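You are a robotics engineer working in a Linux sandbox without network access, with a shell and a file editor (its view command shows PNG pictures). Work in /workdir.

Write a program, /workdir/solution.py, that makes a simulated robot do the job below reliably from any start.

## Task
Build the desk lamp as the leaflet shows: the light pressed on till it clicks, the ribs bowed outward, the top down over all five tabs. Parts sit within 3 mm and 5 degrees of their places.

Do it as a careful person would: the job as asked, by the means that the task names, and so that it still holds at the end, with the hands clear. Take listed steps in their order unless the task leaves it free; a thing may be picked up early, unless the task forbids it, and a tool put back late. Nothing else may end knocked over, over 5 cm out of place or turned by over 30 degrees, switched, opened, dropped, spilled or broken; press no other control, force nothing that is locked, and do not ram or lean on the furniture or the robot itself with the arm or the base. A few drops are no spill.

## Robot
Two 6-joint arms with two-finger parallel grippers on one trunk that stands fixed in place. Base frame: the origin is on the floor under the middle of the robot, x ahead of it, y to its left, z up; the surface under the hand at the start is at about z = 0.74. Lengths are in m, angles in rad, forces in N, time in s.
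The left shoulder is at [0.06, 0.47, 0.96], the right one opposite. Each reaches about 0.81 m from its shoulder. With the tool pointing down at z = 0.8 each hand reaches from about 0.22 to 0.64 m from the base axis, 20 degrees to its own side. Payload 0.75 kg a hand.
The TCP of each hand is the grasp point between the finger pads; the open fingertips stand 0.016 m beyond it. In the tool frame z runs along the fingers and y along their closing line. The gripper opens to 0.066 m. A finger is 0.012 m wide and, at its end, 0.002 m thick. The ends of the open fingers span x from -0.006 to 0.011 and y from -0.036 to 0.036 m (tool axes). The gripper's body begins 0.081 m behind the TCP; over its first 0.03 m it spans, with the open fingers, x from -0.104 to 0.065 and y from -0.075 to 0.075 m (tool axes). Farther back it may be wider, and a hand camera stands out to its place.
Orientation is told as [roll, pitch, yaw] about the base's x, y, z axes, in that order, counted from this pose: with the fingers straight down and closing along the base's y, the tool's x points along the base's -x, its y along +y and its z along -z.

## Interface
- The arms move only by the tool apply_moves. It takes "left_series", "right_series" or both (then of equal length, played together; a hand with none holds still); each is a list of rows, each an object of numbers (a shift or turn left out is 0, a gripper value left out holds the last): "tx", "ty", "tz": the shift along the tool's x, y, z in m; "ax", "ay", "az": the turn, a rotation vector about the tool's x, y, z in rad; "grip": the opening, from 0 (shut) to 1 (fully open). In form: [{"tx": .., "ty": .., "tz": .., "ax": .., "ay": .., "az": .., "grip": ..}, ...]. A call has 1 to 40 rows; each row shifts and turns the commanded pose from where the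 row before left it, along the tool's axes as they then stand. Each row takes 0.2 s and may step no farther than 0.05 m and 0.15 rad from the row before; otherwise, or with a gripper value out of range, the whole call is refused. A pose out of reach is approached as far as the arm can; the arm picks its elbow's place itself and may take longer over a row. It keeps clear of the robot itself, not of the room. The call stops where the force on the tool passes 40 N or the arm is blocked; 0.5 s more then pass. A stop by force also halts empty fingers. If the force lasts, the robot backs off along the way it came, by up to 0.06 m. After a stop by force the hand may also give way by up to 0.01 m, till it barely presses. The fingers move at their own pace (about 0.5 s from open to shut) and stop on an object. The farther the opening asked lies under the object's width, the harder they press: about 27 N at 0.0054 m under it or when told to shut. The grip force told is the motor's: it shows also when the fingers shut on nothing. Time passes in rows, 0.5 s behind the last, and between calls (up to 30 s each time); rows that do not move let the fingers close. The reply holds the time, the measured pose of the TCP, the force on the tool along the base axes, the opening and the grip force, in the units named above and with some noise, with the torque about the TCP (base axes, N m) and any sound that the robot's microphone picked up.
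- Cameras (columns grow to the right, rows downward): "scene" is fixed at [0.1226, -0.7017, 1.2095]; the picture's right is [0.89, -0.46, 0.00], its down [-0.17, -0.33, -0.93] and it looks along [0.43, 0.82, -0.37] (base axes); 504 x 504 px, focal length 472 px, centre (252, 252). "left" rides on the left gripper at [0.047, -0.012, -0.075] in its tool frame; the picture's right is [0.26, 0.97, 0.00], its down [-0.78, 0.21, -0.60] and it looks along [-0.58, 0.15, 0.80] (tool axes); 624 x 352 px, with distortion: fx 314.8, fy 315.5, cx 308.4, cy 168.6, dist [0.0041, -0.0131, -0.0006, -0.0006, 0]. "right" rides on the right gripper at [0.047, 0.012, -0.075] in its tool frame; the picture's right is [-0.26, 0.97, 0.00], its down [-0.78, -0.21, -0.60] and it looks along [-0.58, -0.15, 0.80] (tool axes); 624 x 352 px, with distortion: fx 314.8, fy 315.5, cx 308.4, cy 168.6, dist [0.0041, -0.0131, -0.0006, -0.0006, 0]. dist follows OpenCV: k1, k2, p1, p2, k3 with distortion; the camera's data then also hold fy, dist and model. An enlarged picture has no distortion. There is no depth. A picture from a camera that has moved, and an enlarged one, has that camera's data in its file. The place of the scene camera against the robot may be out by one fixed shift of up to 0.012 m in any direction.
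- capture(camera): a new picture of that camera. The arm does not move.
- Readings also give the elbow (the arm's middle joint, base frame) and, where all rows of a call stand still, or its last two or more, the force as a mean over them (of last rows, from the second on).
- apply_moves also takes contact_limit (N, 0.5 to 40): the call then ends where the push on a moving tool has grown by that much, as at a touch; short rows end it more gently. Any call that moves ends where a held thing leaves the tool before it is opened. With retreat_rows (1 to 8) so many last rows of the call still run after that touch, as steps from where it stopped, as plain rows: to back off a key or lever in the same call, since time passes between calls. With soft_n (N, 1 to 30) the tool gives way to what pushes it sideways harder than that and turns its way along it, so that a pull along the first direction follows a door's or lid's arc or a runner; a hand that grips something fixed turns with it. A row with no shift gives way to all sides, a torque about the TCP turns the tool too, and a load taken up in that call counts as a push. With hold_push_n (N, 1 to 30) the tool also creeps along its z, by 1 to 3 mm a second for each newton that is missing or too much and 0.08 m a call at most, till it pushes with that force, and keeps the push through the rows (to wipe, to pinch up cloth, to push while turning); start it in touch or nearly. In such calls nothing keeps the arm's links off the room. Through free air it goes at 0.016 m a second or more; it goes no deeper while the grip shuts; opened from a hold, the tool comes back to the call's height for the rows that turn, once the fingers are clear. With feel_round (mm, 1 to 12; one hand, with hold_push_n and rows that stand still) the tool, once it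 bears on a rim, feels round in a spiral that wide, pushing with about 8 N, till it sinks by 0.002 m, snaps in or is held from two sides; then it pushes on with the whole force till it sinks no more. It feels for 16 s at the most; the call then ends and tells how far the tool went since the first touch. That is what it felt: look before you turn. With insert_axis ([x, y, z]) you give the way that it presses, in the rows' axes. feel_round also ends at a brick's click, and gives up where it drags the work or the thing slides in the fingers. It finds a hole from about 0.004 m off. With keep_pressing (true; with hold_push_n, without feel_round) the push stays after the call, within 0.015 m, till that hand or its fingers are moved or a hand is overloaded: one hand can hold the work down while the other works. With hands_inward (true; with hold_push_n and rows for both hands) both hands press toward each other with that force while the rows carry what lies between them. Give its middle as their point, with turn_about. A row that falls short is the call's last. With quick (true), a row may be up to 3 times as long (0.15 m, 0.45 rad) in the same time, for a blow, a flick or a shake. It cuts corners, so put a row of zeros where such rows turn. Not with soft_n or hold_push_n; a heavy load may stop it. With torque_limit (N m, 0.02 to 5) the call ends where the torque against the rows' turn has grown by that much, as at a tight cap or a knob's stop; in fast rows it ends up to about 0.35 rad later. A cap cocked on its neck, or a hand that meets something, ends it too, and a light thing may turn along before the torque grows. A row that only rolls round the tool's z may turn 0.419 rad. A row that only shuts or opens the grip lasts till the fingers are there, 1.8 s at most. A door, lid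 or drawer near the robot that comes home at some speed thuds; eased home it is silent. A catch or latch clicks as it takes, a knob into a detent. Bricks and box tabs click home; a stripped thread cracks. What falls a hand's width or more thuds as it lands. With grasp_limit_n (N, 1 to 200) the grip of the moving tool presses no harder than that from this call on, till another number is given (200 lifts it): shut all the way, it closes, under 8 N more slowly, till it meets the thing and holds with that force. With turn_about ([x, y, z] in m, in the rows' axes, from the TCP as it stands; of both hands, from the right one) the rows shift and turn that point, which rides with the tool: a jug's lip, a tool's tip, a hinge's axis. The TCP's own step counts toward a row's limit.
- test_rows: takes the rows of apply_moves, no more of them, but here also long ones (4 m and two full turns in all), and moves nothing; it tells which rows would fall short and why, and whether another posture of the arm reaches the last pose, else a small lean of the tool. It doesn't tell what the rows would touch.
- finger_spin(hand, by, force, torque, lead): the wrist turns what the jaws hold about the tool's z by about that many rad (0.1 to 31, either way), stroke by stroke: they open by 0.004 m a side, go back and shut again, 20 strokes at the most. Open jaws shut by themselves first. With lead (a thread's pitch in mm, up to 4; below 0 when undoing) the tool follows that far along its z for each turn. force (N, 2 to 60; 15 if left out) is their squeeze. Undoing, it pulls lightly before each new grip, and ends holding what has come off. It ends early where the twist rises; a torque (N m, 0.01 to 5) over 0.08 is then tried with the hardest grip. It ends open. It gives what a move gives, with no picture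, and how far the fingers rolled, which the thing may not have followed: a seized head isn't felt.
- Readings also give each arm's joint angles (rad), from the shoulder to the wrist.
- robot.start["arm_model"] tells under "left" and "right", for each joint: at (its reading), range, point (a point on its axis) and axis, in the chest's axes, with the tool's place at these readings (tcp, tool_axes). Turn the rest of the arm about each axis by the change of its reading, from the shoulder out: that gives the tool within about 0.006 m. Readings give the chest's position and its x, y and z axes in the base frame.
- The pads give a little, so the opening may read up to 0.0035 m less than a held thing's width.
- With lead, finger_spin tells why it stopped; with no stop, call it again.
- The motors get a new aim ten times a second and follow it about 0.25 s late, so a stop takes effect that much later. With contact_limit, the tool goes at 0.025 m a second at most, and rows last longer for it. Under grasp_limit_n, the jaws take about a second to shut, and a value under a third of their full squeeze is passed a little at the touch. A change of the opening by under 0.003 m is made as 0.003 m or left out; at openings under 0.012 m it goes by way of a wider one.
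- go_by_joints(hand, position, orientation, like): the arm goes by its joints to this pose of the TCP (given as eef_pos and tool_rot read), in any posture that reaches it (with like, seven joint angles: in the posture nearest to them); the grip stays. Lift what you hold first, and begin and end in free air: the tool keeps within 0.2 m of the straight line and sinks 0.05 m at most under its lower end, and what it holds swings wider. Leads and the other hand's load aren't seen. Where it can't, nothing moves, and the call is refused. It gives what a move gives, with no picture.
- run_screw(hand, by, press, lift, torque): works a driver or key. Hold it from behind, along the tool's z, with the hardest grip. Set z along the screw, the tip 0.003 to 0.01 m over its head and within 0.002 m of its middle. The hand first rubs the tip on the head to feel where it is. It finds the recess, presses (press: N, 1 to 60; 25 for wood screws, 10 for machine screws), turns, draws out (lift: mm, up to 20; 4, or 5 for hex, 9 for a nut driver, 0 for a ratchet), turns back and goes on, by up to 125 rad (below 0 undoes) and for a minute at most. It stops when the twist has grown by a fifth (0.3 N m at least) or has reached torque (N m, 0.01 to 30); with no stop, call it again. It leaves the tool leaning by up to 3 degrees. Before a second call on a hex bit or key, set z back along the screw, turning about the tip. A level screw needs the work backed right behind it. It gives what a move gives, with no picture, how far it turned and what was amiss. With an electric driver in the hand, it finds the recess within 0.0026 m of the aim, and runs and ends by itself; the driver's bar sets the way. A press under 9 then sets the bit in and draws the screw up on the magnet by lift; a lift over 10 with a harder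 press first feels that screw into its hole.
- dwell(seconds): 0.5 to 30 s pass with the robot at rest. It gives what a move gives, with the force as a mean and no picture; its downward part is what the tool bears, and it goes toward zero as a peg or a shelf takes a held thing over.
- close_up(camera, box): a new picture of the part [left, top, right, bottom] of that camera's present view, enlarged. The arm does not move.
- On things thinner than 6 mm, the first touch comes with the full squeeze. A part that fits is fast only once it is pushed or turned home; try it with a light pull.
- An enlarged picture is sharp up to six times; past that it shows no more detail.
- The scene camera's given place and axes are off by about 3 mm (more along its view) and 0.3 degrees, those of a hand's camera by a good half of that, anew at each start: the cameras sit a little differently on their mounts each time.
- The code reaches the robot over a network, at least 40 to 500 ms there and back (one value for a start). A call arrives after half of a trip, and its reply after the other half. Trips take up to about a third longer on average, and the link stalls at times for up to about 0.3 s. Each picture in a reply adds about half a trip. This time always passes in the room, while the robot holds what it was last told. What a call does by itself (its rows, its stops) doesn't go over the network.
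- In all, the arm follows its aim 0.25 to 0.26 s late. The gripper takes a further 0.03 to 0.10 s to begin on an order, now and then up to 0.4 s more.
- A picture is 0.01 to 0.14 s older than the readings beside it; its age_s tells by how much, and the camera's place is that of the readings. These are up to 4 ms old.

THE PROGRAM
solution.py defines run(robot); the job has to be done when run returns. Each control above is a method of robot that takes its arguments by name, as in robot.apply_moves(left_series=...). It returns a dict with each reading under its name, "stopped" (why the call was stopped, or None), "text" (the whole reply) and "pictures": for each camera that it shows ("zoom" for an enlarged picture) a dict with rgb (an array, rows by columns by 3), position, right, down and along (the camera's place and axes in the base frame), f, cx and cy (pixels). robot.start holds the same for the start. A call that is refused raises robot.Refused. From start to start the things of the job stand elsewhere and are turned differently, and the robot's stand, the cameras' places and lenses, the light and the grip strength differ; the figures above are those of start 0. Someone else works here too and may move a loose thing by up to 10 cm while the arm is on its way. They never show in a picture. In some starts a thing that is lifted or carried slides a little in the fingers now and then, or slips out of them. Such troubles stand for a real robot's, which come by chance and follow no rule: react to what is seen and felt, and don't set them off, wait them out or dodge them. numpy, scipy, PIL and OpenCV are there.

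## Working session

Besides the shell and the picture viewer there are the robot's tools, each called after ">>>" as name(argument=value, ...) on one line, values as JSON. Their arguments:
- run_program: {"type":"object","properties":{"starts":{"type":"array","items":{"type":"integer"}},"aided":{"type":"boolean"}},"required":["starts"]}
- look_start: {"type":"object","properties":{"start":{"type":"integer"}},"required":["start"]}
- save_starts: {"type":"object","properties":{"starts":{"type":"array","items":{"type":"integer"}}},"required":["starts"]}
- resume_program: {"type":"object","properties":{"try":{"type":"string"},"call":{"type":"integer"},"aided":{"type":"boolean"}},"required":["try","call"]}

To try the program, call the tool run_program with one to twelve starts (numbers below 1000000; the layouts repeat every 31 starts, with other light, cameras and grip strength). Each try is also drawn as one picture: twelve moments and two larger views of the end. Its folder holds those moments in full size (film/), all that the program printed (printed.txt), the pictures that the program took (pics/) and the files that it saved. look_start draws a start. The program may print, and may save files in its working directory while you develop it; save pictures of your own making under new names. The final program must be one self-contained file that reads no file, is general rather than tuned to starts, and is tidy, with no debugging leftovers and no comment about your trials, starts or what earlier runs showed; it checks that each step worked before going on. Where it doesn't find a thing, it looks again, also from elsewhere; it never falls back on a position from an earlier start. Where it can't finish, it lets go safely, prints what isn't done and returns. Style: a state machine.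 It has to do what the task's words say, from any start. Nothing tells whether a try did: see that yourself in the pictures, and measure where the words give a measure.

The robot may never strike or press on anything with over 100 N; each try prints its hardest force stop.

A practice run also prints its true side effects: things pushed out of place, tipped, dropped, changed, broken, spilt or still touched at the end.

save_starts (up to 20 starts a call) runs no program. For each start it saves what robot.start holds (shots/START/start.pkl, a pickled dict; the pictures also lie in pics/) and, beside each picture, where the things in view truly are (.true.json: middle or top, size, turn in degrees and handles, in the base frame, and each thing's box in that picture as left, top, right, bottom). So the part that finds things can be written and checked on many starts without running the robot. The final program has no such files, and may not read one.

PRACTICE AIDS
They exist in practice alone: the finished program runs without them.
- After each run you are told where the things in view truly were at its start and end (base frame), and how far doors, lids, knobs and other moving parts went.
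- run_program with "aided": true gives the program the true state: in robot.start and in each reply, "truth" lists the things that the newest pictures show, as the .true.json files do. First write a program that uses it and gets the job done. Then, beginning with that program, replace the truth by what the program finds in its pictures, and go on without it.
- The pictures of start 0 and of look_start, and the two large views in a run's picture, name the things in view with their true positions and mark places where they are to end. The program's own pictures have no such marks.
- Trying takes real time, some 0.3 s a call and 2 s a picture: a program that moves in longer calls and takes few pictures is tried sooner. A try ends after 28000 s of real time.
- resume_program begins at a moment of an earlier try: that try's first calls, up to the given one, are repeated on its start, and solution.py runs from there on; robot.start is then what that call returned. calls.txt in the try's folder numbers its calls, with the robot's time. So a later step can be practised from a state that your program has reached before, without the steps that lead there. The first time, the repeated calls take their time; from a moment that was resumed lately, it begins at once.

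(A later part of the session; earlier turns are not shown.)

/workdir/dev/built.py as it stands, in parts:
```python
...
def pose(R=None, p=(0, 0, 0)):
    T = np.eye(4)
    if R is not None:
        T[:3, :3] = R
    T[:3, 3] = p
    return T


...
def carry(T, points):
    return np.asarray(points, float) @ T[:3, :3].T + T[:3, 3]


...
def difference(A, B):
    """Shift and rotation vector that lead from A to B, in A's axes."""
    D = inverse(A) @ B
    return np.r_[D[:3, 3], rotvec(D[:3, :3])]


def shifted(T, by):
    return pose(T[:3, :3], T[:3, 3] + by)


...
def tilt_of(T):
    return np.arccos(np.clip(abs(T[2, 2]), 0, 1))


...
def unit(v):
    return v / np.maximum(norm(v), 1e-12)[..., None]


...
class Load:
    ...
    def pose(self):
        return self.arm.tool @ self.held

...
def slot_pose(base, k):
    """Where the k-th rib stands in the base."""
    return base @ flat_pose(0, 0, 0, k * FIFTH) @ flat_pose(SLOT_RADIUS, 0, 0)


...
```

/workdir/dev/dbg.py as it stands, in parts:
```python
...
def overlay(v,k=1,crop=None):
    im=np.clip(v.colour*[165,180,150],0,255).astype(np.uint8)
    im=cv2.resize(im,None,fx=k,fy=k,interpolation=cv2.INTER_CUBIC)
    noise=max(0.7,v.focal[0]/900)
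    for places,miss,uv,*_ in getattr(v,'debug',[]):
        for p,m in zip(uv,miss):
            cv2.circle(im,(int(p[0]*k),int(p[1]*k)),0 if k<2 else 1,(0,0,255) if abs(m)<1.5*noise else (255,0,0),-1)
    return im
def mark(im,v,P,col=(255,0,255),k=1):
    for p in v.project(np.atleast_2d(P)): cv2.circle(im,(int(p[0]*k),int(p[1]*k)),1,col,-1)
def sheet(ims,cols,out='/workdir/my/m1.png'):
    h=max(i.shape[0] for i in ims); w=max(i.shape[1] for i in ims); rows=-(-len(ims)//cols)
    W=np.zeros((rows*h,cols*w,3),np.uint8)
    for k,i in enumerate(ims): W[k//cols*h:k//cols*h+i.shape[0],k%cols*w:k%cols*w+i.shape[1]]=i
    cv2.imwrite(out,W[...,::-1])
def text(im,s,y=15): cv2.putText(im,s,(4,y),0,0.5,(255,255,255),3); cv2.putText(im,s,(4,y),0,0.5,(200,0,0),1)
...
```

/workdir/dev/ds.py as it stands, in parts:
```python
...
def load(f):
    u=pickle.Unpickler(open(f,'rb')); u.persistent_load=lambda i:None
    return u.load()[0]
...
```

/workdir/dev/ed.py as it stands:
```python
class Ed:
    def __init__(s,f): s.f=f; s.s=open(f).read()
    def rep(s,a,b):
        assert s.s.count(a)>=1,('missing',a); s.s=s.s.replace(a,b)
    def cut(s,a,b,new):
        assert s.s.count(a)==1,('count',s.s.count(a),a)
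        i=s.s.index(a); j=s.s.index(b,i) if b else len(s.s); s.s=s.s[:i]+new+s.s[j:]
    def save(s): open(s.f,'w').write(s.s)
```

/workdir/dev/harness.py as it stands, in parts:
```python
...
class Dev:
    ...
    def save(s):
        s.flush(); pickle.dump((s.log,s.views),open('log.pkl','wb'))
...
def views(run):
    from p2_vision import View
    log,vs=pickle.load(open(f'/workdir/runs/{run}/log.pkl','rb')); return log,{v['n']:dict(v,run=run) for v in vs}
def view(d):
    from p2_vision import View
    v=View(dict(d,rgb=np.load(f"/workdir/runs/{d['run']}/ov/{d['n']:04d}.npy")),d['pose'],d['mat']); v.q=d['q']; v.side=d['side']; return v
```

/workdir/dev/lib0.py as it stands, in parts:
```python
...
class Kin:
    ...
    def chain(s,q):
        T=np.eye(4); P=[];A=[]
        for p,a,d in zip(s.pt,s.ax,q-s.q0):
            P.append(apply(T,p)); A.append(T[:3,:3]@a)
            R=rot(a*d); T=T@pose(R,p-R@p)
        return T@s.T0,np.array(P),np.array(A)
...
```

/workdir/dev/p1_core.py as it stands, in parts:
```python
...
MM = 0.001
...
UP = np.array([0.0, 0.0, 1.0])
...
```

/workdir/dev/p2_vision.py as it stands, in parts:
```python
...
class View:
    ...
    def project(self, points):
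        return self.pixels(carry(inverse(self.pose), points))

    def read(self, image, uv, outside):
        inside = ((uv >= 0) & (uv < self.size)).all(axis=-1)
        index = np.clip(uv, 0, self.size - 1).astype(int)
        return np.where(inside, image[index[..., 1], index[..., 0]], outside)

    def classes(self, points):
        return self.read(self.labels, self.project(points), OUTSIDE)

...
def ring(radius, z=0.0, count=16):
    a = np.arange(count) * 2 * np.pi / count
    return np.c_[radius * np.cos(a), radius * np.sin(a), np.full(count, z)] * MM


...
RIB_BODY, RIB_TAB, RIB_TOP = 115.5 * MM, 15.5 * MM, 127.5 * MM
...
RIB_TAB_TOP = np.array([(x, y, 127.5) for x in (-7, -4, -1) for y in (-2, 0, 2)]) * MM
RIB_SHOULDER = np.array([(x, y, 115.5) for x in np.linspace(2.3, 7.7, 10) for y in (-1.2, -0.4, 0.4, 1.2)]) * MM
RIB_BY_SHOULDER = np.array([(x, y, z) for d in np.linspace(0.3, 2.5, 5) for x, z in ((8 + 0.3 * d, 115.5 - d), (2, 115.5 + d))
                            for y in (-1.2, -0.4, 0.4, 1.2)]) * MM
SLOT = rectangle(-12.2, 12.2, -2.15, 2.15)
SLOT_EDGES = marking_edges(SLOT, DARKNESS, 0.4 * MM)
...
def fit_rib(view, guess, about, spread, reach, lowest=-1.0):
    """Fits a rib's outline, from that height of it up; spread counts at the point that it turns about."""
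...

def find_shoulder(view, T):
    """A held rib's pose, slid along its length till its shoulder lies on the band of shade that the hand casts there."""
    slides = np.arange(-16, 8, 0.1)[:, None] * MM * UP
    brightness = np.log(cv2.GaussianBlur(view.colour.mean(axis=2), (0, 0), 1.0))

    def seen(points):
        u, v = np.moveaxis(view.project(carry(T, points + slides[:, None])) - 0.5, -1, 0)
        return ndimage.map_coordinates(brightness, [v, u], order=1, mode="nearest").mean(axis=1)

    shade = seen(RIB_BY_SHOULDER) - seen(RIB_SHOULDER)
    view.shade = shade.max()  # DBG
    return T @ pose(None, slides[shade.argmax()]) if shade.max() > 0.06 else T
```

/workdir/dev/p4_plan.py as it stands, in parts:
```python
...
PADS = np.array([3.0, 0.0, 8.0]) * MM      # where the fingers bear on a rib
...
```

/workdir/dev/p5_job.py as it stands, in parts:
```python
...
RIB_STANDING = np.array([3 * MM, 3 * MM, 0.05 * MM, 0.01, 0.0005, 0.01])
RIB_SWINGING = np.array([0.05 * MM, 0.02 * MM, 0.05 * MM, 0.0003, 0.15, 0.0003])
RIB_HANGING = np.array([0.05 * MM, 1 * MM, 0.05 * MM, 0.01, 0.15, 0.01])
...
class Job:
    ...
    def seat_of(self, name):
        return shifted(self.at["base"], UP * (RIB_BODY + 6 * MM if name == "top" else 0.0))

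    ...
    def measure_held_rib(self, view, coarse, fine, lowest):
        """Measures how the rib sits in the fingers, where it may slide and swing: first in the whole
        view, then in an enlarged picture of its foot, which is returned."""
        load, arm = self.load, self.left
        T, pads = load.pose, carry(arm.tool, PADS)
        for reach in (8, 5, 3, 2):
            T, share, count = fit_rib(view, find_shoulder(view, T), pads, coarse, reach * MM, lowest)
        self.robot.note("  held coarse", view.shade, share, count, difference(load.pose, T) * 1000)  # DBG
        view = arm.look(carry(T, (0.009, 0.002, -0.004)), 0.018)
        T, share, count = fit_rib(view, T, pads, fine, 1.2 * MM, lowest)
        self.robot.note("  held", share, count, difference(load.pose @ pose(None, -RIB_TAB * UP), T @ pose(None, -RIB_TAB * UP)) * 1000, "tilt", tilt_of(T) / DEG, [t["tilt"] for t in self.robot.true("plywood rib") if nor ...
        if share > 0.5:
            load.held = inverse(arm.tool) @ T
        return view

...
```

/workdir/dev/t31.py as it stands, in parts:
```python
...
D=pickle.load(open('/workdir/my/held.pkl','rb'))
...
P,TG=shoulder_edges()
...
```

```bash
cd /workdir; f(){ awk -F'|' -v a=$2 -v b=$3 '$1>=a && $1<=b' runs/$1/notes.txt | grep -v "settle\|bring\|slot \|base here" | cut -c1-130; echo; }; f 048_start33 303 331;  f 048_start57 340 368
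```

```text
304|542   measure block 0.806 [0.71 0.48] 170 d [0.9 3.9 -6.4] tilt 0.330
309|549   rib 0.648 46 [1.6 2.7 1.2] [0.34 -0.16 -0.70]
312|556   before [-0.5 0.3 0.1 -2.5 -1.5 3.4]
313|556   held coarse 0.393 0.759 110 [3.0 0.1 6.7 0.7 0.0 5.4]
314|556   held 0.981 105 [3.0 0.0 6.7 1.2 0.1 6.5] tilt 0.261 []
315|560 == set_rib real 895
318|570   held coarse 0.418 0.818 148 [-0.2 -0.0 0.2 -0.2 4.9 -0.3]
319|570   held 0.940 141 [-0.4 0.1 0.2 -2.5 7.4 -9.6] tilt 0.527 []
322|578   sink 10.5 [-0.4 0.2 13.8] [0.14 -0.26 0.02] [-2.3 0.7 -1.0]
323|579   sink 6.5 [-0.4 -0.0 6.4] [0.00 -0.01 0.10] [-1.40 -0.20 -0.90]
324|581   sink -3.0 [-0.10 0.14 0.44] [0.17 -0.29 0.02] [-2.2 1.7 0.3]
329|588   stands 0.955 233 [-0.85 0.26 -0.92] [0.07 0.17 -0.03]
329|588 == decide real 941
329|588 == take_part real 941

340|653   measure block 0.796 [0.74 0.70] 183 d [0.8 2.7 -7.1] tilt 0.383
346|664   rib 0.571 28 [2.2 1.6 0.1] [0.22 -0.04 -0.19]
349|671   before [0.9 1.4 -0.8 -4.7 3.8 2.9]
350|671   held coarse 0.486 0.785 113 [3.1 0.0 8.1 4.0 0.1 2.8]
351|671   held 0.954 103 [3.1 -0.0 8.1 3.3 0.1 5.1] tilt 0.137 []
352|676 == set_rib real 1035
355|684   held coarse 0.335 0.766 131 [0.01 -0.09 -0.08 -0.78 -0.07 -0.10]
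356|684   held 0.920 138 [-0.3 -0.2 -0.0 -5.4 5.0 -8.6] tilt 0.182 []
359|693   sink 10.5 [1.0 0.6 14.5] [0.01 -0.24 -0.03] [-1.4 -0.9 2.9]
362|697   held coarse 0.338 0.850 142 [0.07 -0.04 0.20 -0.28 -0.50 -0.01]
363|697   held 0.960 144 [-0.1 -0.1 0.2 -1.5 2.0 -0.6] tilt 0.298 []
367|708   sink 10.5 [-0.6 0.2 10.7] [0.05 -0.08 -0.06] [1.20 -0.10 -0.70]
368|710   sink 6.5 [-0.4 -0.0 7.1] [0.01 -0.01 -0.08] [-0.30 0.50 -0.50]
```

```bash
cd /workdir/dev; cat > t32.py <<'EOF'
import sys; sys.path.insert(0,'/workdir/dev')
from t31 import *
res=pickle.load(open('/workdir/my/res31.pkl','rb'))
lab={i:sh[2] for i,sh,_,_ in res}; lab.update({96:0,140:2.4,141:2.4,142:2.4,281:-4.2})
ys,zs=np.arange(-2.4,2.41,0.2),np.arange(-14,9,0.25)
shifts=np.array([(0,y,z) for z in zs for y in ys])*MM
F=[]
for i,c in enumerate(D):
    v=harness.view(c['full']); T=c['prior']
    shades=np.log(cv2.GaussianBlur(v.colour,(0,0),1.0))
    grad=np.stack(np.gradient(shades,axis=(1,0)),axis=-1)
    normals=unit(v.project(carry(T,P+1e-4*TG))-v.project(carry(T,P)))[:,::-1]*(1,-1)
    def at(img,pts):
        idx=np.clip(v.project(carry(T,pts+shifts[:,None])),0,v.size-1).astype(int); return img[idx[...,1],idx[...,0]]
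    across=np.einsum('skcd,kd->skc',at(grad,P),normals).reshape(len(shifts),-1,8,3)
    b=shades.mean(axis=2)
    F.append(dict(across=across.astype(np.float16),shade=at(b,RIB_BY_SHOULDER).mean(axis=1)-at(b,RIB_SHOULDER).mean(axis=1)))
pickle.dump((F,lab,shifts),open('/workdir/my/F.pkl','wb'))
EOF
python3 t32.py; cat > t33.py <<'EOF'
import pickle,numpy as np
np.set_printoptions(suppress=True,linewidth=220,precision=2)
F,lab,shifts=pickle.load(open('/workdir/my/F.pkl','rb')); z=shifts[:,2]*1000
norm=lambda v:np.linalg.norm(v,axis=-1)
def ev(name,f):
    m=[];sp=[]
    for i,x in enumerate(F):
        s=f(x['across'].astype(np.float32),x['shade']); near=abs(z-lab[i])<1.0; far=abs(z-lab[i])>2.5
        m.append((s[near].max()-s[far].max())/(s.max()-np.median(s)))
    m=np.array(m); print('%-28s'%name,np.percentile(m,[0,1,2,5,25,50]),np.argsort(m)[:5])
if __name__=='__main__':
    ev('shade',lambda a,s:s)
    for g in (0.02,0.04,0.08,0.16):
        ev('mean tanh %g'%g,lambda a,s:np.tanh(norm(a.mean(axis=2))/g).mean(axis=1))
        ev('log %g'%g,lambda a,s:np.log(norm(a.mean(axis=2))+g/4).mean(axis=1))
        ev('median tanh %g'%g,lambda a,s:np.tanh(norm(np.median(a,axis=2))/g).mean(axis=1))
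    for k in (0.1,0.3,1):
        ev('tanh .08+shade %g'%k,lambda a,s:np.tanh(norm(a.mean(axis=2))/0.08).mean(axis=1)+k*s)
    A=np.array([x['across'][np.where(abs(z-lab[i])<1)[0][np.tanh(norm(x['across'].astype(np.float32).mean(axis=2))/0.06).mean(axis=1)[abs(z-lab[i])<1].argmax()]].astype(np.float32).mean(axis=1) for i,x in enumerate(F)])
    print('brightness across each line, percentiles'); print(np.percentile(A.mean(axis=2),[1,10,50,90,99],axis=0))
    print('chroma'); print(np.percentile(A[...,0]-A[...,2],[1,10,50,90,99],axis=0))
EOF
python3 t33.py
```

```text
shade                        [-0.48 -0.36 -0.32 -0.1   0.36  0.68] [229  71 176 141  75]
mean tanh 0.02               [-0.07 -0.03 -0.02  0.01  0.06  0.12] [141 140  74 179  96]
log 0.02                     [-0.4  -0.22 -0.04  0.1   0.22  0.28] [141 140 179 142   5]
median tanh 0.02             [-0.07 -0.05 -0.01  0.02  0.09  0.14] [140 141  74  96  28]
mean tanh 0.04               [-0.22 -0.1  -0.01  0.05  0.15  0.21] [141 179 140 142   5]
log 0.04                     [-0.41 -0.23 -0.04  0.1   0.22  0.28] [141 140 179 142   5]
median tanh 0.04             [-0.21 -0.04 -0.01  0.07  0.17  0.21] [141 140 179  74  96]
mean tanh 0.08               [-0.33 -0.12  0.02  0.06  0.19  0.25] [141 179 142 140  96]
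log 0.08                     [-0.42 -0.23 -0.08  0.09  0.22  0.29] [141 140 179 142   5]
median tanh 0.08             [-0.34 -0.2   0.06  0.1   0.2   0.27] [141 179 140 142 287]
mean tanh 0.16               [-0.38 -0.16  0.01  0.07  0.22  0.29] [141 142 179 140 164]
log 0.16                     [-0.43 -0.24 -0.12  0.1   0.22  0.29] [141 140 179 142 164]
median tanh 0.16             [-0.41 -0.2   0.    0.11  0.23  0.31] [141 140 142 179  28]
tanh .08+shade 0.1           [-0.34 -0.1   0.05  0.12  0.26  0.33] [141 179 142 140 176]
tanh .08+shade 0.3           [-0.35 -0.09  0.07  0.13  0.33  0.45] [141 179 142 140 176]
tanh .08+shade 1             [-0.35 -0.25 -0.05  0.14  0.44  0.6 ] [141 140 179 142  71]
brightness across each line, percentiles
[[-0.38 -0.16 -0.26 -0.2  -0.35 -0.19 -0.16 -0.04]
 [-0.33 -0.09 -0.16 -0.17 -0.22 -0.12 -0.12 -0.02]
 [-0.22  0.03 -0.08 -0.1  -0.11 -0.05 -0.08  0.08]
 [-0.1   0.11 -0.   -0.03  0.15  0.06 -0.04  0.14]
 [-0.01  0.18  0.16  0.08  0.38  0.11  0.04  0.17]]
chroma
[[-0.13 -0.09 -0.14 -0.04 -0.16 -0.07 -0.03 -0.08]
 [-0.09 -0.06 -0.1  -0.02 -0.09 -0.04  0.01 -0.05]
 [-0.02 -0.01 -0.02  0.03 -0.02  0.03  0.02 -0.02]
 [ 0.07  0.04  0.07  0.1   0.08  0.07  0.04  0.02]
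 [ 0.12  0.09  0.15  0.14  0.18  0.09  0.06  0.03]]
```

```bash
cd /workdir/dev; cat > t34.py <<'EOF'
import sys; sys.path.insert(0,'/workdir/dev')
from t31 import *
F,lab,shifts=pickle.load(open('/workdir/my/F.pkl','rb'))
ims=[]
for i in map(int,sys.argv[1:]):
    c=D[i]; v=harness.view(c['full']); im=np.clip(v.colour**0.7*[165,180,150]*1.7,0,255).astype(np.uint8)
    k=3; im=cv2.resize(im,None,fx=k,fy=k,interpolation=cv2.INTER_CUBIC)
    x=F[i]; s=np.tanh(norm(x['across'].astype(np.float32).mean(axis=2))/0.08).mean(axis=1)+0.3*x['shade']; b=s.argmax()
    corners=np.array([(x,y,115.5) for x in (2,8) for y in (-2,2)])*MM
    dbg.mark(im,v,carry(c['prior'],corners+(0,0,lab[i]*MM)),(0,255,255),k); dbg.mark(im,v,carry(c['prior'],corners+shifts[b]),(255,0,255),k)
    im=im[500:,780:1080].copy(); dbg.text(im,'%d lab %.1f got %.1f'%(i,lab[i],shifts[b,2]/MM)); ims.append(im)
dbg.sheet(ims,5)
EOF
python3 t34.py 139 140 141 142 179 176 71 96 74 281
```

```text
(no output)
```

View /workdir/my/m1.png

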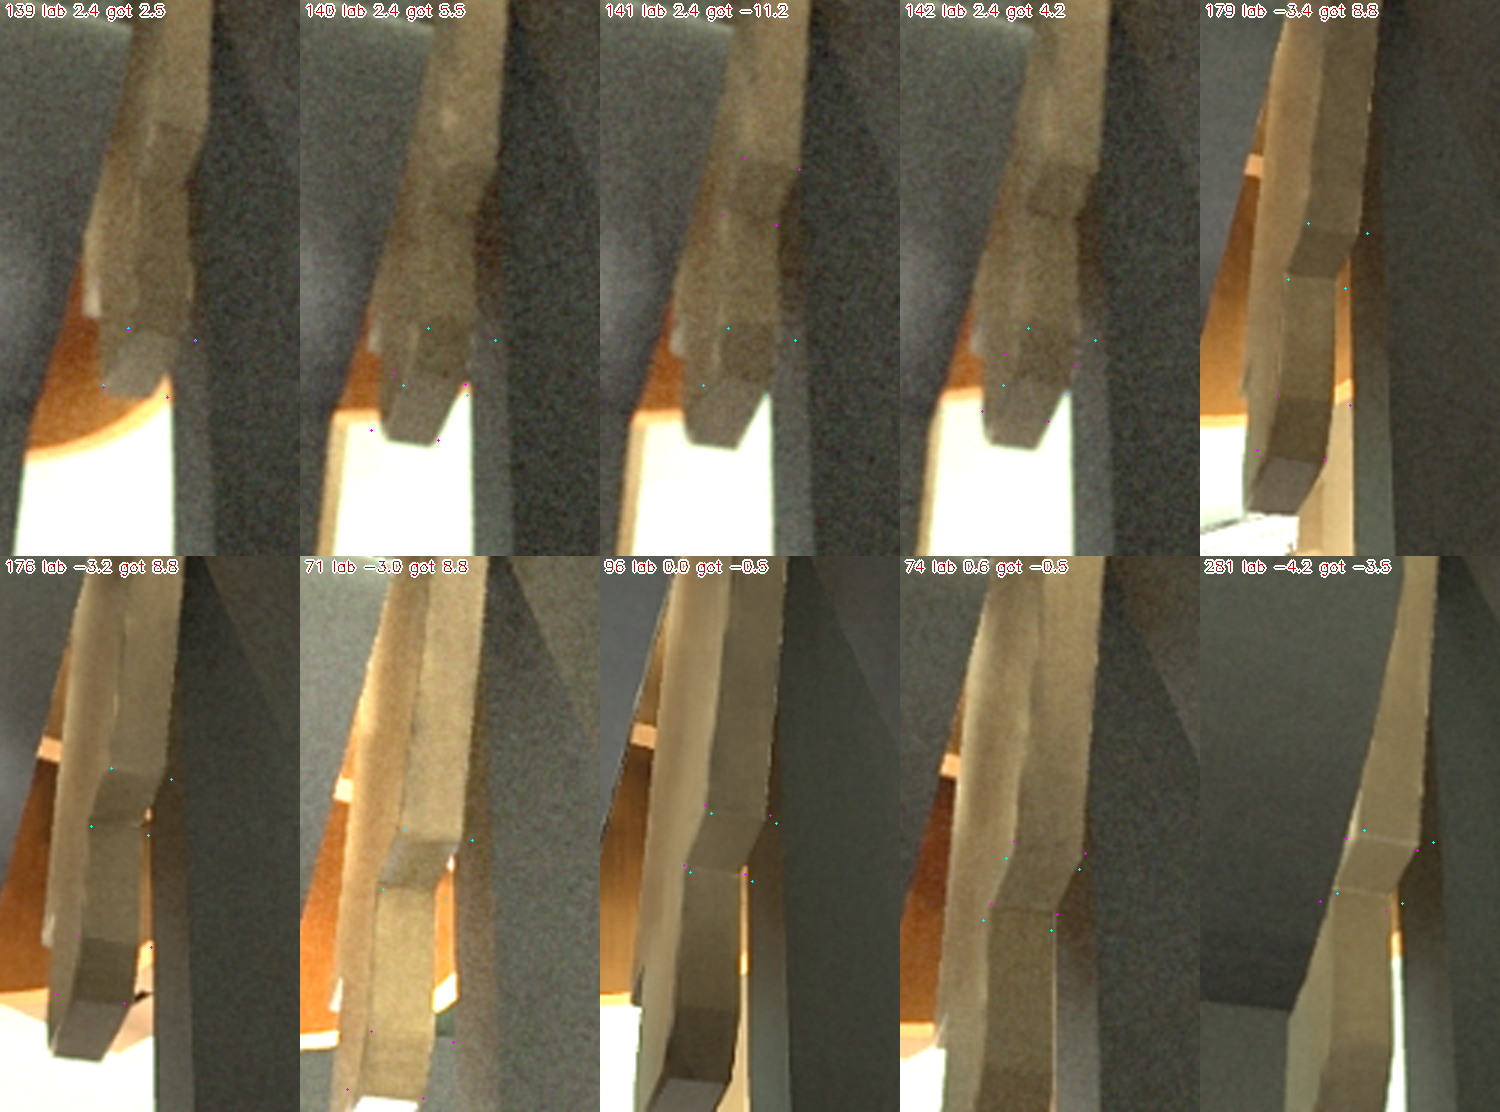

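```bash
cd /workdir/dev; cat > t35.py <<'EOF'
import sys; sys.path.insert(0,'/workdir/dev')
from t31 import *
res=pickle.load(open('/workdir/my/res31.pkl','rb'))
lab={i:sh[2] for i,sh,_,_ in res}; lab.update({96:0,139:-13.8,140:-11,141:-11,142:-11,281:-4.2})
step=np.array([(9.9,110.5),(8,115.5),(2,115.5),(2,120),(2,124.5),(0,127.5),(-8,127.5)])
lines=[((a[0],y,a[1]),(b[0],y,b[1])) for a,b in zip(step,step[1:]) for y in (-2,2)]
lines+=[((x,-2,z),(x,2,z)) for x,z in step[[1,2,4,5,6]]]
P=np.vstack([np.linspace(a,b,10)[1:-1] for a,b in lines])*MM; TG=np.repeat([unit(np.subtract(b,a)) for a,b in lines],8,axis=0)
ys,zs=np.arange(-2.4,2.41,0.2),np.arange(-20,9,0.25)
shifts=np.array([(0,y,z) for z in zs for y in ys])*MM
F=[]
for i,c in enumerate(D):
    v=harness.view(c['full']); T=c['prior']
    shades=np.log(cv2.GaussianBlur(v.colour,(0,0),1.0))
    grad=np.stack(np.gradient(shades,axis=(1,0)),axis=-1)
    M=T@pose(None,(0,0,-0.005))
    normals=unit(v.project(carry(M,P+1e-4*TG))-v.project(carry(M,P)))[:,::-1]*(1,-1)
    def at(img,pts):
        uv=v.project(carry(T,pts+shifts[:,None])); idx=np.clip(uv,0,v.size-1).astype(int); return img[idx[...,1],idx[...,0]],(uv<v.size-1).all(axis=-1)
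    g,inside=at(grad,P); across=np.einsum('skcd,kd->skc',g,normals).reshape(len(shifts),-1,8,3)
    b=shades.mean(axis=2)
    F.append(dict(mean=norm(across.mean(axis=2)).astype(np.float16),med=norm(np.median(across,axis=2)).astype(np.float16),inside=inside.reshape(len(shifts),-1,8).all(axis=2),shade=at(b,RIB_BY_SHOULDER)[0].mean(axis=1)-at(b,RIB_SHOULDER)[0].mean(axis=1)))
pickle.dump((F,lab,shifts),open('/workdir/my/F.pkl','wb'))
EOF
python3 t35.py; cat > t36.py <<'EOF'
import pickle,numpy as np
np.set_printoptions(suppress=True,linewidth=220,precision=2)
F,lab,shifts=pickle.load(open('/workdir/my/F.pkl','rb')); z=shifts[:,2]*1000
def ev(name,f):
    m=[];sp=[]
    for i,x in enumerate(F):
        s=f({k:v.astype(np.float32) for k,v in x.items()}); near=abs(z-lab[i])<1.2; far=abs(z-lab[i])>2.5
        m.append((s[near].max()-s[far].max())/(s.max()-np.median(s)))
    m=np.array(m); print('%-28s'%name,np.percentile(m,[0,1,2,5,25,50]),np.argsort(m)[:5])
for key in ('mean','med'):
  for g in (0.03,0.06,0.1):
    for b in (0.4,0.55,0.7):
      for k in (0,2):
        ev(f'{key} g{g} b{b} k{k}',lambda x:((np.tanh(x[key]/g)-b)*x['inside']).sum(axis=1)+k*x['shade'])
EOF
python3 t36.py
```

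```text
mean g0.03 b0.4 k0           [-0.58 -0.51 -0.5  -0.43 -0.26 -0.18] [254  75  21 120  43]
mean g0.03 b0.4 k2           [-0.55 -0.44 -0.38 -0.33 -0.14 -0.03] [ 75 254 255 232 231]
mean g0.03 b0.55 k0          [-0.42 -0.35 -0.33 -0.26 -0.12 -0.04] [254  75 114   5  21]
mean g0.03 b0.55 k2          [-0.38 -0.25 -0.23 -0.16  0.03  0.13] [ 75 254 232 255 231]
mean g0.03 b0.7 k0           [-0.21 -0.15 -0.09 -0.06  0.04  0.12] [254   5  79 114  75]
mean g0.03 b0.7 k2           [-0.13 -0.05 -0.01  0.03  0.2   0.27] [ 75 254  70  79  74]
mean g0.06 b0.4 k0           [-0.37 -0.32 -0.25 -0.2  -0.07  0.04] [254  75  21 231  17]
mean g0.06 b0.4 k2           [-0.32 -0.19 -0.15 -0.11  0.06  0.16] [ 75 254 231  79  70]
mean g0.06 b0.55 k0          [-0.19 -0.12 -0.09 -0.03  0.08  0.17] [254  75  21  79 231]
mean g0.06 b0.55 k2          [-0.13 -0.04 -0.01  0.07  0.2   0.28] [ 75 254  79 231  76]
mean g0.06 b0.7 k0           [0.03 0.05 0.06 0.09 0.17 0.23] [164  75  79 282  93]
mean g0.06 b0.7 k2           [0.06 0.1  0.12 0.14 0.28 0.34] [164 176 282  75  96]
mean g0.1 b0.4 k0            [-0.23 -0.19 -0.15 -0.08  0.05  0.14] [ 21 213 254  75 231]
mean g0.1 b0.4 k2            [-0.18 -0.11 -0.05 -0.01  0.15  0.25] [ 75 254 231  79 213]
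mean g0.1 b0.55 k0           [-0.07 -0.02  0.01  0.04  0.17  0.24] [213 146  79  21 282]
mean g0.1 b0.55 k2           [0.04 0.05 0.07 0.11 0.27 0.34] [ 79 280 282  71 139]
mean g0.1 b0.7 k0            [-0.14  0.03  0.05  0.08  0.17  0.24] [139  71 164 160  46]
mean g0.1 b0.7 k2            [-0.18  0.    0.04  0.14  0.25  0.33] [139  71  76 179 176]
med g0.03 b0.4 k0            [-0.53 -0.51 -0.48 -0.42 -0.23 -0.14] [120 254 232  75 114]
med g0.03 b0.4 k2            [-0.51 -0.44 -0.39 -0.32 -0.11 -0.  ] [ 75 254 232 255 231]
med g0.03 b0.55 k0           [-0.37 -0.33 -0.33 -0.25 -0.09  0.  ] [232 120 254 231  75]
med g0.03 b0.55 k2           [-0.33 -0.28 -0.22 -0.17  0.05  0.15] [ 75 254 232  76 231]
med g0.03 b0.7 k0            [-0.16 -0.12 -0.11 -0.04  0.08  0.15] [  5 232 120  76 114]
med g0.03 b0.7 k2            [-0.09 -0.04 -0.02  0.05  0.21  0.29] [ 76  75 118 232 254]
med g0.06 b0.4 k0            [-0.33 -0.24 -0.23 -0.2  -0.02  0.06] [231 254  21 200 120]
med g0.06 b0.4 k2            [-0.27 -0.18 -0.17 -0.09  0.09  0.17] [231 254  75  76 200]
med g0.06 b0.55 k0           [-0.15 -0.11 -0.07 -0.01  0.11  0.19] [ 76 231 254  21  79]
med g0.06 b0.55 k2           [-0.12 -0.03  0.    0.08  0.21  0.29] [ 76 231 254  79  70]
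med g0.06 b0.7 k0            [0.03 0.06 0.08 0.12 0.2  0.26] [146  73 213 179  79]
med g0.06 b0.7 k2            [0.1  0.12 0.13 0.17 0.29 0.36] [ 76  71 179  70  73]
med g0.1 b0.4 k0             [-0.23 -0.19 -0.12 -0.08  0.06  0.16] [213  21 231 254 146]
med g0.1 b0.4 k2             [-0.15 -0.08 -0.06  0.04  0.16  0.26] [231 254  79  70 213]
med g0.1 b0.55 k0            [-0.13 -0.    0.04  0.07  0.19  0.25] [146 213  79  21 281]
med g0.1 b0.55 k2            [0.02 0.06 0.09 0.13 0.28 0.34] [146  79 281 213  76]
med g0.1 b0.7 k0             [-0.02  0.01  0.02  0.1   0.19  0.27] [160  71 139  76 159]
med g0.1 b0.7 k2             [-0.09  0.01  0.08  0.13  0.29  0.35] [ 71 139  76 179  46]
```

```bash
cd /workdir/dev; sed -i '/^for key in/,$d' t36.py; cat >> t36.py <<'EOF'
for g in (0.05,0.07,0.1):
    for k in (0.15,0.3):
        ev(f'avg g{g} k{k}',lambda x:(np.tanh(x['med']/g)*x['inside']).sum(axis=1)/np.maximum(x['inside'].sum(axis=1),6)+k*x['shade'])
for g,b in ((0.06,0.7),(0.07,0.65),(0.05,0.75)):
  for k in (1.5,3):
    for p in (0,0.02,0.04):
        ev(f'g{g} b{b} k{k} p{p}',lambda x:((np.tanh(x['med']/g)-b)*x['inside']).sum(axis=1)+k*x['shade']-p*abs(z))
EOF
python3 t36.py
```

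```text
avg g0.05 k0.15              [-0.19  0.03  0.06  0.16  0.28  0.36] [179 176 139  46  71]
avg g0.05 k0.3               [-0.21 -0.05  0.08  0.18  0.33  0.43] [179 176 139  71  46]
avg g0.07 k0.15              [-0.18  0.    0.08  0.17  0.29  0.37] [179 176 139  71 164]
avg g0.07 k0.3               [-0.2  -0.07  0.09  0.2   0.35  0.43] [179 176 139  71  46]
avg g0.1 k0.15               [-0.16 -0.01  0.1   0.17  0.31  0.37] [179 139 176  71 164]
avg g0.1 k0.3                [-0.18 -0.09  0.09  0.18  0.37  0.43] [179 176  71 139 142]
g0.06 b0.7 k1.5 p0           [0.09 0.12 0.13 0.16 0.27 0.33] [ 76  73  70 179 164]
g0.06 b0.7 k1.5 p0.02        [0.11 0.12 0.15 0.17 0.28 0.35] [139  73 164  70  76]
g0.06 b0.7 k1.5 p0.04        [0.06 0.13 0.16 0.17 0.3  0.37] [139 164  73  70 179]
g0.06 b0.7 k3 p0             [0.04 0.11 0.14 0.18 0.33 0.39] [ 71 179  46  76 176]
g0.06 b0.7 k3 p0.02          [0.06 0.11 0.14 0.2  0.33 0.41] [ 71 139 179  46 176]
g0.06 b0.7 k3 p0.04          [0.03 0.11 0.14 0.21 0.34 0.42] [139  71  76 179  46]
g0.07 b0.65 k1.5 p0          [0.05 0.1  0.12 0.16 0.28 0.33] [ 76 146  79  70 281]
g0.07 b0.65 k1.5 p0.02       [0.08 0.11 0.13 0.17 0.29 0.36] [ 76 281  70 164  73]
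g0.07 b0.65 k1.5 p0.04       [0.08 0.12 0.14 0.18 0.31 0.37] [139 164  76 281  70]
g0.07 b0.65 k3 p0            [0.04 0.12 0.13 0.17 0.33 0.38] [ 71  76 179 281  79]
g0.07 b0.65 k3 p0.02         [0.06 0.12 0.14 0.19 0.34 0.4 ] [ 71  76 139 164 179]
g0.07 b0.65 k3 p0.04         [0.05 0.13 0.15 0.2  0.35 0.42] [139  71 164  76 179]
g0.05 b0.75 k1.5 p0          [0.09 0.13 0.13 0.17 0.27 0.34] [179  73  70 164 176]
g0.05 b0.75 k1.5 p0.02       [0.09 0.13 0.14 0.18 0.28 0.35] [139 179 164  73  70]
g0.05 b0.75 k1.5 p0.04       [0.04 0.12 0.14 0.19 0.29 0.36] [139 179  76 164  73]
g0.05 b0.75 k3 p0            [0.05 0.09 0.15 0.19 0.32 0.39] [179  71 176  46 139]
g0.05 b0.75 k3 p0.02         [0.06 0.08 0.14 0.2  0.32 0.4 ] [139 179  71 176  46]
g0.05 b0.75 k3 p0.04         [0.01 0.09 0.13 0.21 0.33 0.41] [139  76 179  71 176]
```

```bash
cd /workdir; for r in 049_start37 049_start61 049_start40 048_start51; do echo $r; grep -n "gripped\|TROUBLE\|left the tool\|bring at\|thud" runs/$r/notes.txt | head -12 | cut -c1-170; done
```

```text
049_start37
21:54|89 !! TROUBLE place_base the base is not where it was
38:96|157   gripped base 15.4 33.1
56:136|224   gripped light 47.4 32.6
60:137|224   bring at 0.883
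77:164|267   gripped tube 55.4 9.8
81:165|267   bring at 0.916
82:166|269   >> stopped in row 5 (left hand): the held thing left the tool; the commanded pose is now the measured one | 
83:166|269 !! TROUBLE set_round the left arm fell short: stopped in row 5 (left hand): the held thing left the tool; the commanded pose is now the measured one
98:204|326   gripped tube 55.4 10.0
102:205|326   bring at 0.916
135:259|412   bring at 0.996
158:290|468   bring at 1.016
049_start61
19:47|74 !! TROUBLE place_base the base is not where it was
43:107|168   gripped light 48.1 26.7
47:108|168   bring at 0.784
64:136|211   gripped tube 55.4 9.4
68:137|211   bring at 0.906
69:138|214   >> stopped in row 9 (left hand): the held thing left the tool; the commanded pose is now the measured one | 
70:138|214 !! TROUBLE set_round the left arm fell short: stopped in row 9 (left hand): the held thing left the tool; the commanded pose is now the measured one
85:175|275 !! TROUBLE take_part the tube is not where it was
102:216|338   gripped tube 0.000 9.1
103:216|338 !! TROUBLE take_part the fingers missed the tube
119:256|402   gripped tube 0.000 11.8
120:256|402 !! TROUBLE take_part the fingers missed the tube
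049_start40
22:55|96   gripped tube 55.0 9.5
25:56|96   bring at 0.856
32:75|128   gripped base 15.4 32.6
35:77|132   >> stopped in row 12 (left hand): the held thing left the tool; the commanded pose is now the measured one | 
36:77|132 !! TROUBLE place_base the left arm fell short: stopped in row 12 (left hand): the held thing left the tool; the commanded pose is now the measured one
53:118|201   gripped base 15.6 31.9
72:159|274   gripped light 47.9 32.3
76:160|274   bring at 0.793
92:186|317   gripped tube 55.0 9.5
96:187|317   bring at 0.906
130:242|415   bring at 0.994
152:272|470   bring at 1.004
048_start51
22:52|78 !! TROUBLE place_base the top is not where it was
41:95|152   gripped top 32.2 27.2
44:96|152   bring at 0.786
52:116|184   gripped base 15.5 27.3
55:118|189   >> stopped in row 23 (left hand): the held thing left the tool; the commanded pose is now the measured one | 
56:118|189 !! TROUBLE place_base the left arm fell short: stopped in row 23 (left hand): the held thing left the tool; the commanded pose is now the measured one
80:178|285   gripped light 47.5 26.7
84:179|285   bring at 0.813
100:205|321   gripped tube 54.6 9.9
104:206|321   bring at 0.905
139:262|406   bring at 1.005
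161:293|459   bring at 1.004
```

```bash
cd /workdir/dev; cat > e50.py <<'EOF'
from ed import Ed
e=Ed('p2_vision.py')
e.cut('RIB_SHOULDER = np.array','SLOT = rectangle','''RIB_SHOULDER = np.array([(x, y, 115.5) for x in np.linspace(2.3, 7.7, 5) for y in (-1.2, 0, 1.2)]) * MM
RIB_BY_SHOULDER = np.array([(x, y, z) for d in (0.4, 1.4, 2.4) for x, z in ((8 + 0.3 * d, 115.5 - d), (2, 115.5 + d))
                            for y in (-1.2, 0, 1.2)]) * MM
RIB_END = np.array([(9.9, 110.5), (8, 115.5), (2, 115.5), (2, 120), (2, 124.5), (0, 127.5), (-8, 127.5)])
RIB_END_LINES = np.array([np.linspace(a, b, 10)[1:-1] for a, b in chain(
    (((x0, y, z0), (x1, y, z1)) for (x0, z0), (x1, z1) in zip(RIB_END, RIB_END[1:]) for y in (-2, 2)),
    (((x, -2, z), (x, 2, z)) for x, z in RIB_END[[1, 2, 4, 5, 6]]))]) * MM
''')
e.cut('def find_shoulder',None,'''def find_shoulder(view, T, slides):
    """A held rib's pose, slid along its length till the steps of its upper end lie on edges of the
    picture, and its shoulder in the shade that the hand casts there."""
    shifts = np.array([(0, y, z) for z in slides for y in np.arange(-2.4, 2.5, 0.2) * MM])
    shades = np.log(cv2.GaussianBlur(view.colour, (0, 0), 1.0))
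    gradient = np.stack(np.gradient(shades, axis=(1, 0)), axis=-1)

    def seen(image, points):
        uv = view.project(carry(T, points + shifts[:, None]))
        column, row = np.moveaxis(np.clip(uv, 0, view.size - 1).astype(int), -1, 0)
        return image[row, column], (uv < view.size - 1).all(axis=(1, 2))

    shade = seen(shades, RIB_BY_SHOULDER)[0].mean(axis=(1, 2)) - seen(shades, RIB_SHOULDER)[0].mean(axis=(1, 2))
    scores = 2 * shade - abs(shifts[:, 2]) / 0.05
    for line in RIB_END_LINES:
        first, last = view.project(carry(T, line[[0, -1]] - 5 * MM * UP))
        slopes, shown = seen(gradient, line)
        contrast = norm(np.median(slopes @ (unit(last - first)[::-1] * (1, -1)), axis=1))
        scores += shown * (np.tanh(contrast / 0.06) - 0.7)
    view.shade = scores.max()  # DBG
    return T @ pose(None, shifts[scores.argmax()] * UP)
''')
e.save()
e=Ed('p5_job.py')
e.rep('''        for reach in (8, 5, 3, 2):
            T, share, count = fit_rib(view, find_shoulder(view, T), pads, coarse, reach * MM, lowest)
''','''        for reach, down, up in ((8, 20, 9), (5, 4, 4), (3, 2, 2), (2, 2, 2)):
            T = find_shoulder(view, T, np.arange(-down, up, 0.2) * MM)
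            T, share, count = fit_rib(view, T, pads, coarse, reach * MM, lowest)
''')
e.save()
EOF
python3 e50.py; cat > t37.py <<'EOF'
import sys; sys.path.insert(0,'/workdir/dev')
from p5_job import *
import harness,dbg,pickle,time
np.set_printoptions(suppress=True,linewidth=220,precision=1)
D=pickle.load(open('/workdir/my/held.pkl','rb')); t0=time.time(); sh=[];dd=[]
for i,c in enumerate(D):
    v=harness.view(c['full']); T=c['prior']; pads=carry(c['tool'],PADS)
    coarse,fine,lowest=(RIB_STANDING,RIB_STANDING,MM) if c['inblock'] else (RIB_SWINGING,RIB_HANGING,-RIB_TAB-MM)
    for reach, down, up in ((8, 20, 9), (5, 4, 4), (3, 2, 2), (2, 2, 2)):
        T = find_shoulder(v, T, np.arange(-down, up, 0.2) * MM)
        T, share, count = fit_rib(v, T, pads, coarse, reach * MM, lowest)
    d=difference(c['prior'],T)*1000
    T2,s2,c2=fit_rib(harness.view(c['zoom']),T,pads,fine,1.2*MM,lowest)
    sh.append((share,s2,v.shade))
    first=c['inblock'] or D[i-1]['inblock']
    if first: dd.append(d[2]-c['d'][2])
    if (first and abs(d[2]-c['d'][2])>1.2) or share<0.55 or s2<0.7: print(i,c['run'],c['n'],'B' if c['inblock'] else ' ',d[[0,2,4]],'%.2f %.2f %.1f'%(share,s2,v.shade),'old',c['d'][[0,2,4]],c['share'])
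print((time.time()-t0)/len(D),np.percentile(sh,[0,2,10,50],axis=0)*10,np.percentile(dd,[5,25,50,75,95]))
EOF
python3 t37.py
```

```text
16 047_start7 256   [ 0.3 -0.  -3.8] 0.54 0.95 2.6 old [ 0.3  0.1 -4.2] 0.544
27 048_start31 257   [  0.9  -2.3 -13.3] 0.87 0.99 2.8 old [  1.6  -0.4 -26.6] 0.864
38 048_start33 232   [-0.   0.2  0.7] 0.67 0.96 1.5 old [  0.7   2.1 -12.1] 0.588
46 048_start34 222   [  2.3  -5.8 -32.9] 0.37 0.94 3.2 old [  2.4  -5.4 -35.2] 0.388
47 048_start34 230   [  1.5  -5.6 -21.6] 0.49 0.95 3.3 old [-0.9  0.1 13.6] 0.793
56 048_start34 353   [  1.8  -5.4 -26.4] 0.83 0.95 2.4 old [  2.3  -3.8 -34.8] 0.821
65 048_start35 302   [-0.1 -0.4  1.1] 0.54 0.97 3.2 old [ 0.1  0.2 -0.4] 0.858
66 048_start35 309   [ 0.1 -0.2 -1.8] 0.50 0.97 3.4 old [-0.  -0.   0.7] 0.838
71 048_start50 220   [  2.6  -4.7 -37. ] 0.53 0.98 2.9 old [   6.1    6.8 -102. ] 0.168
75 048_start50 284 B [0.8 1.4 0.1] 0.80 0.99 2.2 old [2.5 9.6 0.1] 0.755
76 048_start50 289   [-1.7 -9.4 27.1] 0.43 0.91 1.3 old [-1.5 -8.7 23.6] 0.477
77 048_start50 315 B [ 2.9  6.  -0. ] 0.78 1.00 2.8 old [ 1.9 -0.6  0. ] 0.798
78 048_start50 320   [ 0.4  6.  -8.5] 0.46 0.91 3.3 old [ 0.4  5.9 -8.6] 0.503
82 048_start51 266   [-0.  -0.2  0. ] 0.41 0.86 4.6 old [ 0.1 -0.  -1.1] 0.369
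92 048_start52 224   [ 0.2 -0.4 -3.7] 0.51 0.89 3.1 old [ 0.2 -0.3 -4.1] 0.523
117 048_start54 283   [ 0.1 -0.4 -1.9] 0.70 0.96 2.6 old [  0.6   0.9 -10.7] 0.709
135 048_start55 379   [  1.9  -4.  -28.4] 0.85 0.95 2.8 old [  2.3  -2.8 -35.5] 0.853
139 048_start56 232   [ -3.  -14.   38.3] 0.21 0.91 2.5 old [-3.1  4.5 50.8] 0.072
152 048_start57 258   [-0.2 -0.2  3.4] 0.80 0.97 2.4 old [  0.7   1.8 -10.9] 0.778
172 049_start36 181   [ 0.1  0.2 -1.7] 0.53 0.94 3.2 old [ 0.1 -0.  -0.5] 0.55
174 049_start36 196   [-1.   0.4 16.2] 0.54 0.89 3.5 old [-1.2  0.2 20.5] 0.844
187 049_start37 293   [ 0.3  0.2 -4.8] 0.45 0.93 2.2 old [  0.8   1.4 -12.3] 0.443
188 049_start37 301   [-0.3  0.2  4. ] 0.44 0.93 2.2 old [-0.2  0.7  4.2] 0.833
189 049_start37 309   [-0.2  0.2  3.5] 0.45 0.91 2.0 old [ 0.2  0.4 -1.9] 0.801
190 049_start37 316   [-0.1  0.4  1.5] 0.41 0.89 2.1 old [ 0.2  0.2 -2.3] 0.806
198 049_start38 224   [ 0.1 -0.  -1.6] 0.45 0.79 3.1 old [ 0.1  0.1 -2.4] 0.462
202 049_start38 282   [ 0.  -0.   0.1] 0.54 0.79 2.7 old [ 0.  -0.   0.1] 0.541
220 049_start40 275   [ 0.1 -0.  -2.9] 0.85 0.95 2.2 old [  0.7   1.4 -14.2] 0.842
229 049_start41 251 B [-0.2  0.4 -0.1] 0.88 0.95 2.5 old [ 1.7  9.7 -0.1] 0.858
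230 049_start41 256   [-2.8 -7.6 43.5] 0.28 0.92 1.7 old [-2.4 -6.5 38.7] 0.345
239 049_start42 177   [  1.8  -5.  -24.2] 0.41 0.81 4.8 old [  1.8  -4.8 -25.2] 0.401
247 049_start42 298   [-0.1 -0.2  1.5] 0.74 0.92 1.7 old [ -4.3 -12.4  53.4] 0.348
279 049_start60 247   [  2.8  -6.2 -41.3] 0.88 0.97 3.0 old [  3.2  -4.8 -48.1] 0.853
0.6712904311206243 [[ 2.1  7.9 11.3]
 [ 4.3  8.3 16.8]
 [ 5.8  9.  21.7]
 [ 7.9  9.6 31.9]] [-1.2 -0.2 -0.   0.1  0.4]
```

```bash
cd /workdir/dev; cat > t38.py <<'EOF'
import sys; sys.path.insert(0,'/workdir/dev')
from p5_job import *
import harness,dbg,glob,pickle,re,os
np.set_printoptions(suppress=True,linewidth=220,precision=2)
def load(f):
    u=pickle.Unpickler(open(f,'rb')); u.persistent_load=lambda i:None
    return u.load()[0]
ims=[]
for d in sorted(glob.glob('/workdir/runs/04[789]_start*')):
    run=os.path.basename(d); log,vs=harness.views(run); cks=sorted(glob.glob(d+'/ck_*.pkl'))
    for line in open(d+'/notes.txt'):
        if 'seated top' not in line: continue
        n=int(line.split('|')[0]); job=load([c for c in cks if int(c.split('ck_')[1][:4])<n][-1]); v=harness.view(vs[n])
        seat=job.seat_of('top')
        T,share,count=fit(v,TOP.edges,seat,np.array([3*MM,3*MM,0.01,0.01,0.01,0.03]),6*MM)
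        tabs=[slot_pose(shifted(T,-(RIB_BODY+6*MM)*UP),k) for k in range(5)]
        pts=np.array([(x,y,127.5) for x in (-7,-5,-3,-1) for y in (-1,0,1)])*MM
        b=v.colour@np.float32(BLONDNESS)
        print(run,'%.2f'%share,difference(seat,T)[:3]/MM,'%.1f'%(tilt_of(T)/DEG),np.array([(v.classes(carry(t,pts))==PLYWOOD).mean() for t in tabs]),np.array([np.median(v.read(b,v.project(carry(t,pts)),0)) for t in tabs]),'%.2f'%np.median(v.read(b,v.project(carry(T,ring(30))),0)))
        if run[-2:] in ('42','50','41','56'):
            im=dbg.overlay(v); [dbg.mark(im,v,carry(t,pts[::4])) for t in tabs]; ims.append(im)
dbg.sheet(ims,2)
EOF
python3 t38.py
```

```text
047_start12 0.54 [ 0.26 -0.34 -0.68] 0.5 [0.83 1.   1.   1.   1.  ] [0.08 0.1  0.07 0.1  0.07] 0.00
047_start7 0.58 [ 0.4  -0.09 -1.14] 0.6 [0.25 0.08 0.   0.   0.33] [0.01 0.02 0.01 0.01 0.03] 0.00
048_start31 0.59 [ 0.91 -0.1  -0.97] 0.5 [0.42 0.67 0.33 0.25 0.  ] [0.02 0.07 0.02 0.01 0.01] 0.01
048_start33 0.55 [ 0.9  -0.8  -1.05] 0.6 [1. 1. 1. 1. 1.] [0.08 0.11 0.08 0.12 0.06] 0.00
048_start34 0.63 [-0.32  0.71 -0.59] 0.5 [1.   1.   0.92 1.   1.  ] [0.09 0.06 0.14 0.07 0.09] 0.00
048_start35 0.59 [ 0.46  0.76 -0.76] 0.4 [1.   1.   0.83 0.92 0.92] [0.08 0.1  0.06 0.12 0.06] -0.01
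048_start50 0.56 [-1.09  0.2  -0.64] 0.3 [0.33 0.17 0.33 0.25 0.08] [0.01 0.01 0.01 0.01 0.01] -0.00
048_start51 0.61 [ 0.51 -0.16 -0.81] 0.1 [0.33 0.25 0.08 0.   0.  ] [0.02 0.02 0.02 0.   0.  ] 0.01
048_start52 0.53 [ 0.69 -0.17 -0.87] 0.1 [0.25 0.25 0.   0.   0.  ] [0.02 0.02 0.01 0.   0.  ] 0.01
048_start53 0.59 [-0.19 -1.62 -0.82] 0.4 [0.5  0.17 0.17 0.33 0.58] [0.03 0.02 0.02 0.02 0.04] 0.02
048_start54 0.61 [-0.06 -0.16 -0.87] 0.4 [0.25 0.25 0.   0.58 0.42] [0.02 0.01 0.   0.06 0.01] 0.00
048_start55 0.62 [-0.05 -0.76 -0.84] 0.3 [1.   1.   1.   1.   0.75] [0.16 0.09 0.18 0.1  0.13] 0.01
048_start56 0.62 [-0.2  -0.84 -0.89] 0.5 [0.   0.   0.33 0.42 0.  ] [0.01 0.01 0.04 0.03 0.  ] -0.00
048_start57 0.61 [-0.5   0.42 -1.16] 0.4 [0.33 0.33 0.17 0.58 0.58] [0.01 0.02 0.02 0.03 0.04] 0.01
049_start32 0.58 [-0.68 -0.01 -1.02] 0.6 [0.42 0.   0.   0.42 0.33] [0.02 0.01 0.   0.03 0.04] -0.00
049_start36 0.57 [-1.01 -0.02 -0.81] 0.3 [0.17 0.08 0.25 0.17 0.25] [0.01 0.01 0.01 0.01 0.01] 0.01
049_start37 0.55 [-0.3   0.44 -1.13] 0.4 [0.83 1.   1.   1.   1.  ] [0.09 0.13 0.07 0.11 0.07] 0.00
049_start38 0.58 [-0.38  0.38 -0.57] 0.4 [0.08 0.17 0.   0.17 0.17] [0.01 0.01 0.01 0.08 0.01] 0.00
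049_start39 0.56 [ 0.43 -0.13 -0.61] 0.2 [0.   0.   0.33 0.42 0.  ] [0.   0.01 0.02 0.02 0.  ] 0.01
049_start40 0.59 [ 0.18  0.11 -1.44] 0.6 [0.17 0.   0.   0.25 0.42] [ 0.01  0.01 -0.    0.01  0.03] -0.00
049_start41 0.61 [ 0.05 -0.28 -0.55] 0.5 [0.   0.   0.   0.17 0.25] [0.01 0.   0.   0.   0.02] 0.00
049_start42 0.56 [ 0.43 -0.4  -1.01] 0.4 [0.17 0.17 0.17 0.   0.25] [0.01 0.01 0.01 0.01 0.01] 0.00
049_start58 0.55 [-0.37 -0.84 -1.49] 0.6 [0.08 0.17 0.08 0.   0.  ] [0.02 0.   0.01 0.01 0.  ] 0.00
049_start59 0.63 [-0.06 -0.5  -0.77] 0.2 [0.08 0.   0.   0.   0.  ] [ 0. -0. -0. -0. -0.] -0.00
049_start60 0.58 [ 0.76  0.03 -0.81] 0.6 [0.08 0.67 0.33 0.25 0.  ] [0.01 0.05 0.02 0.02 0.02] 0.02
```

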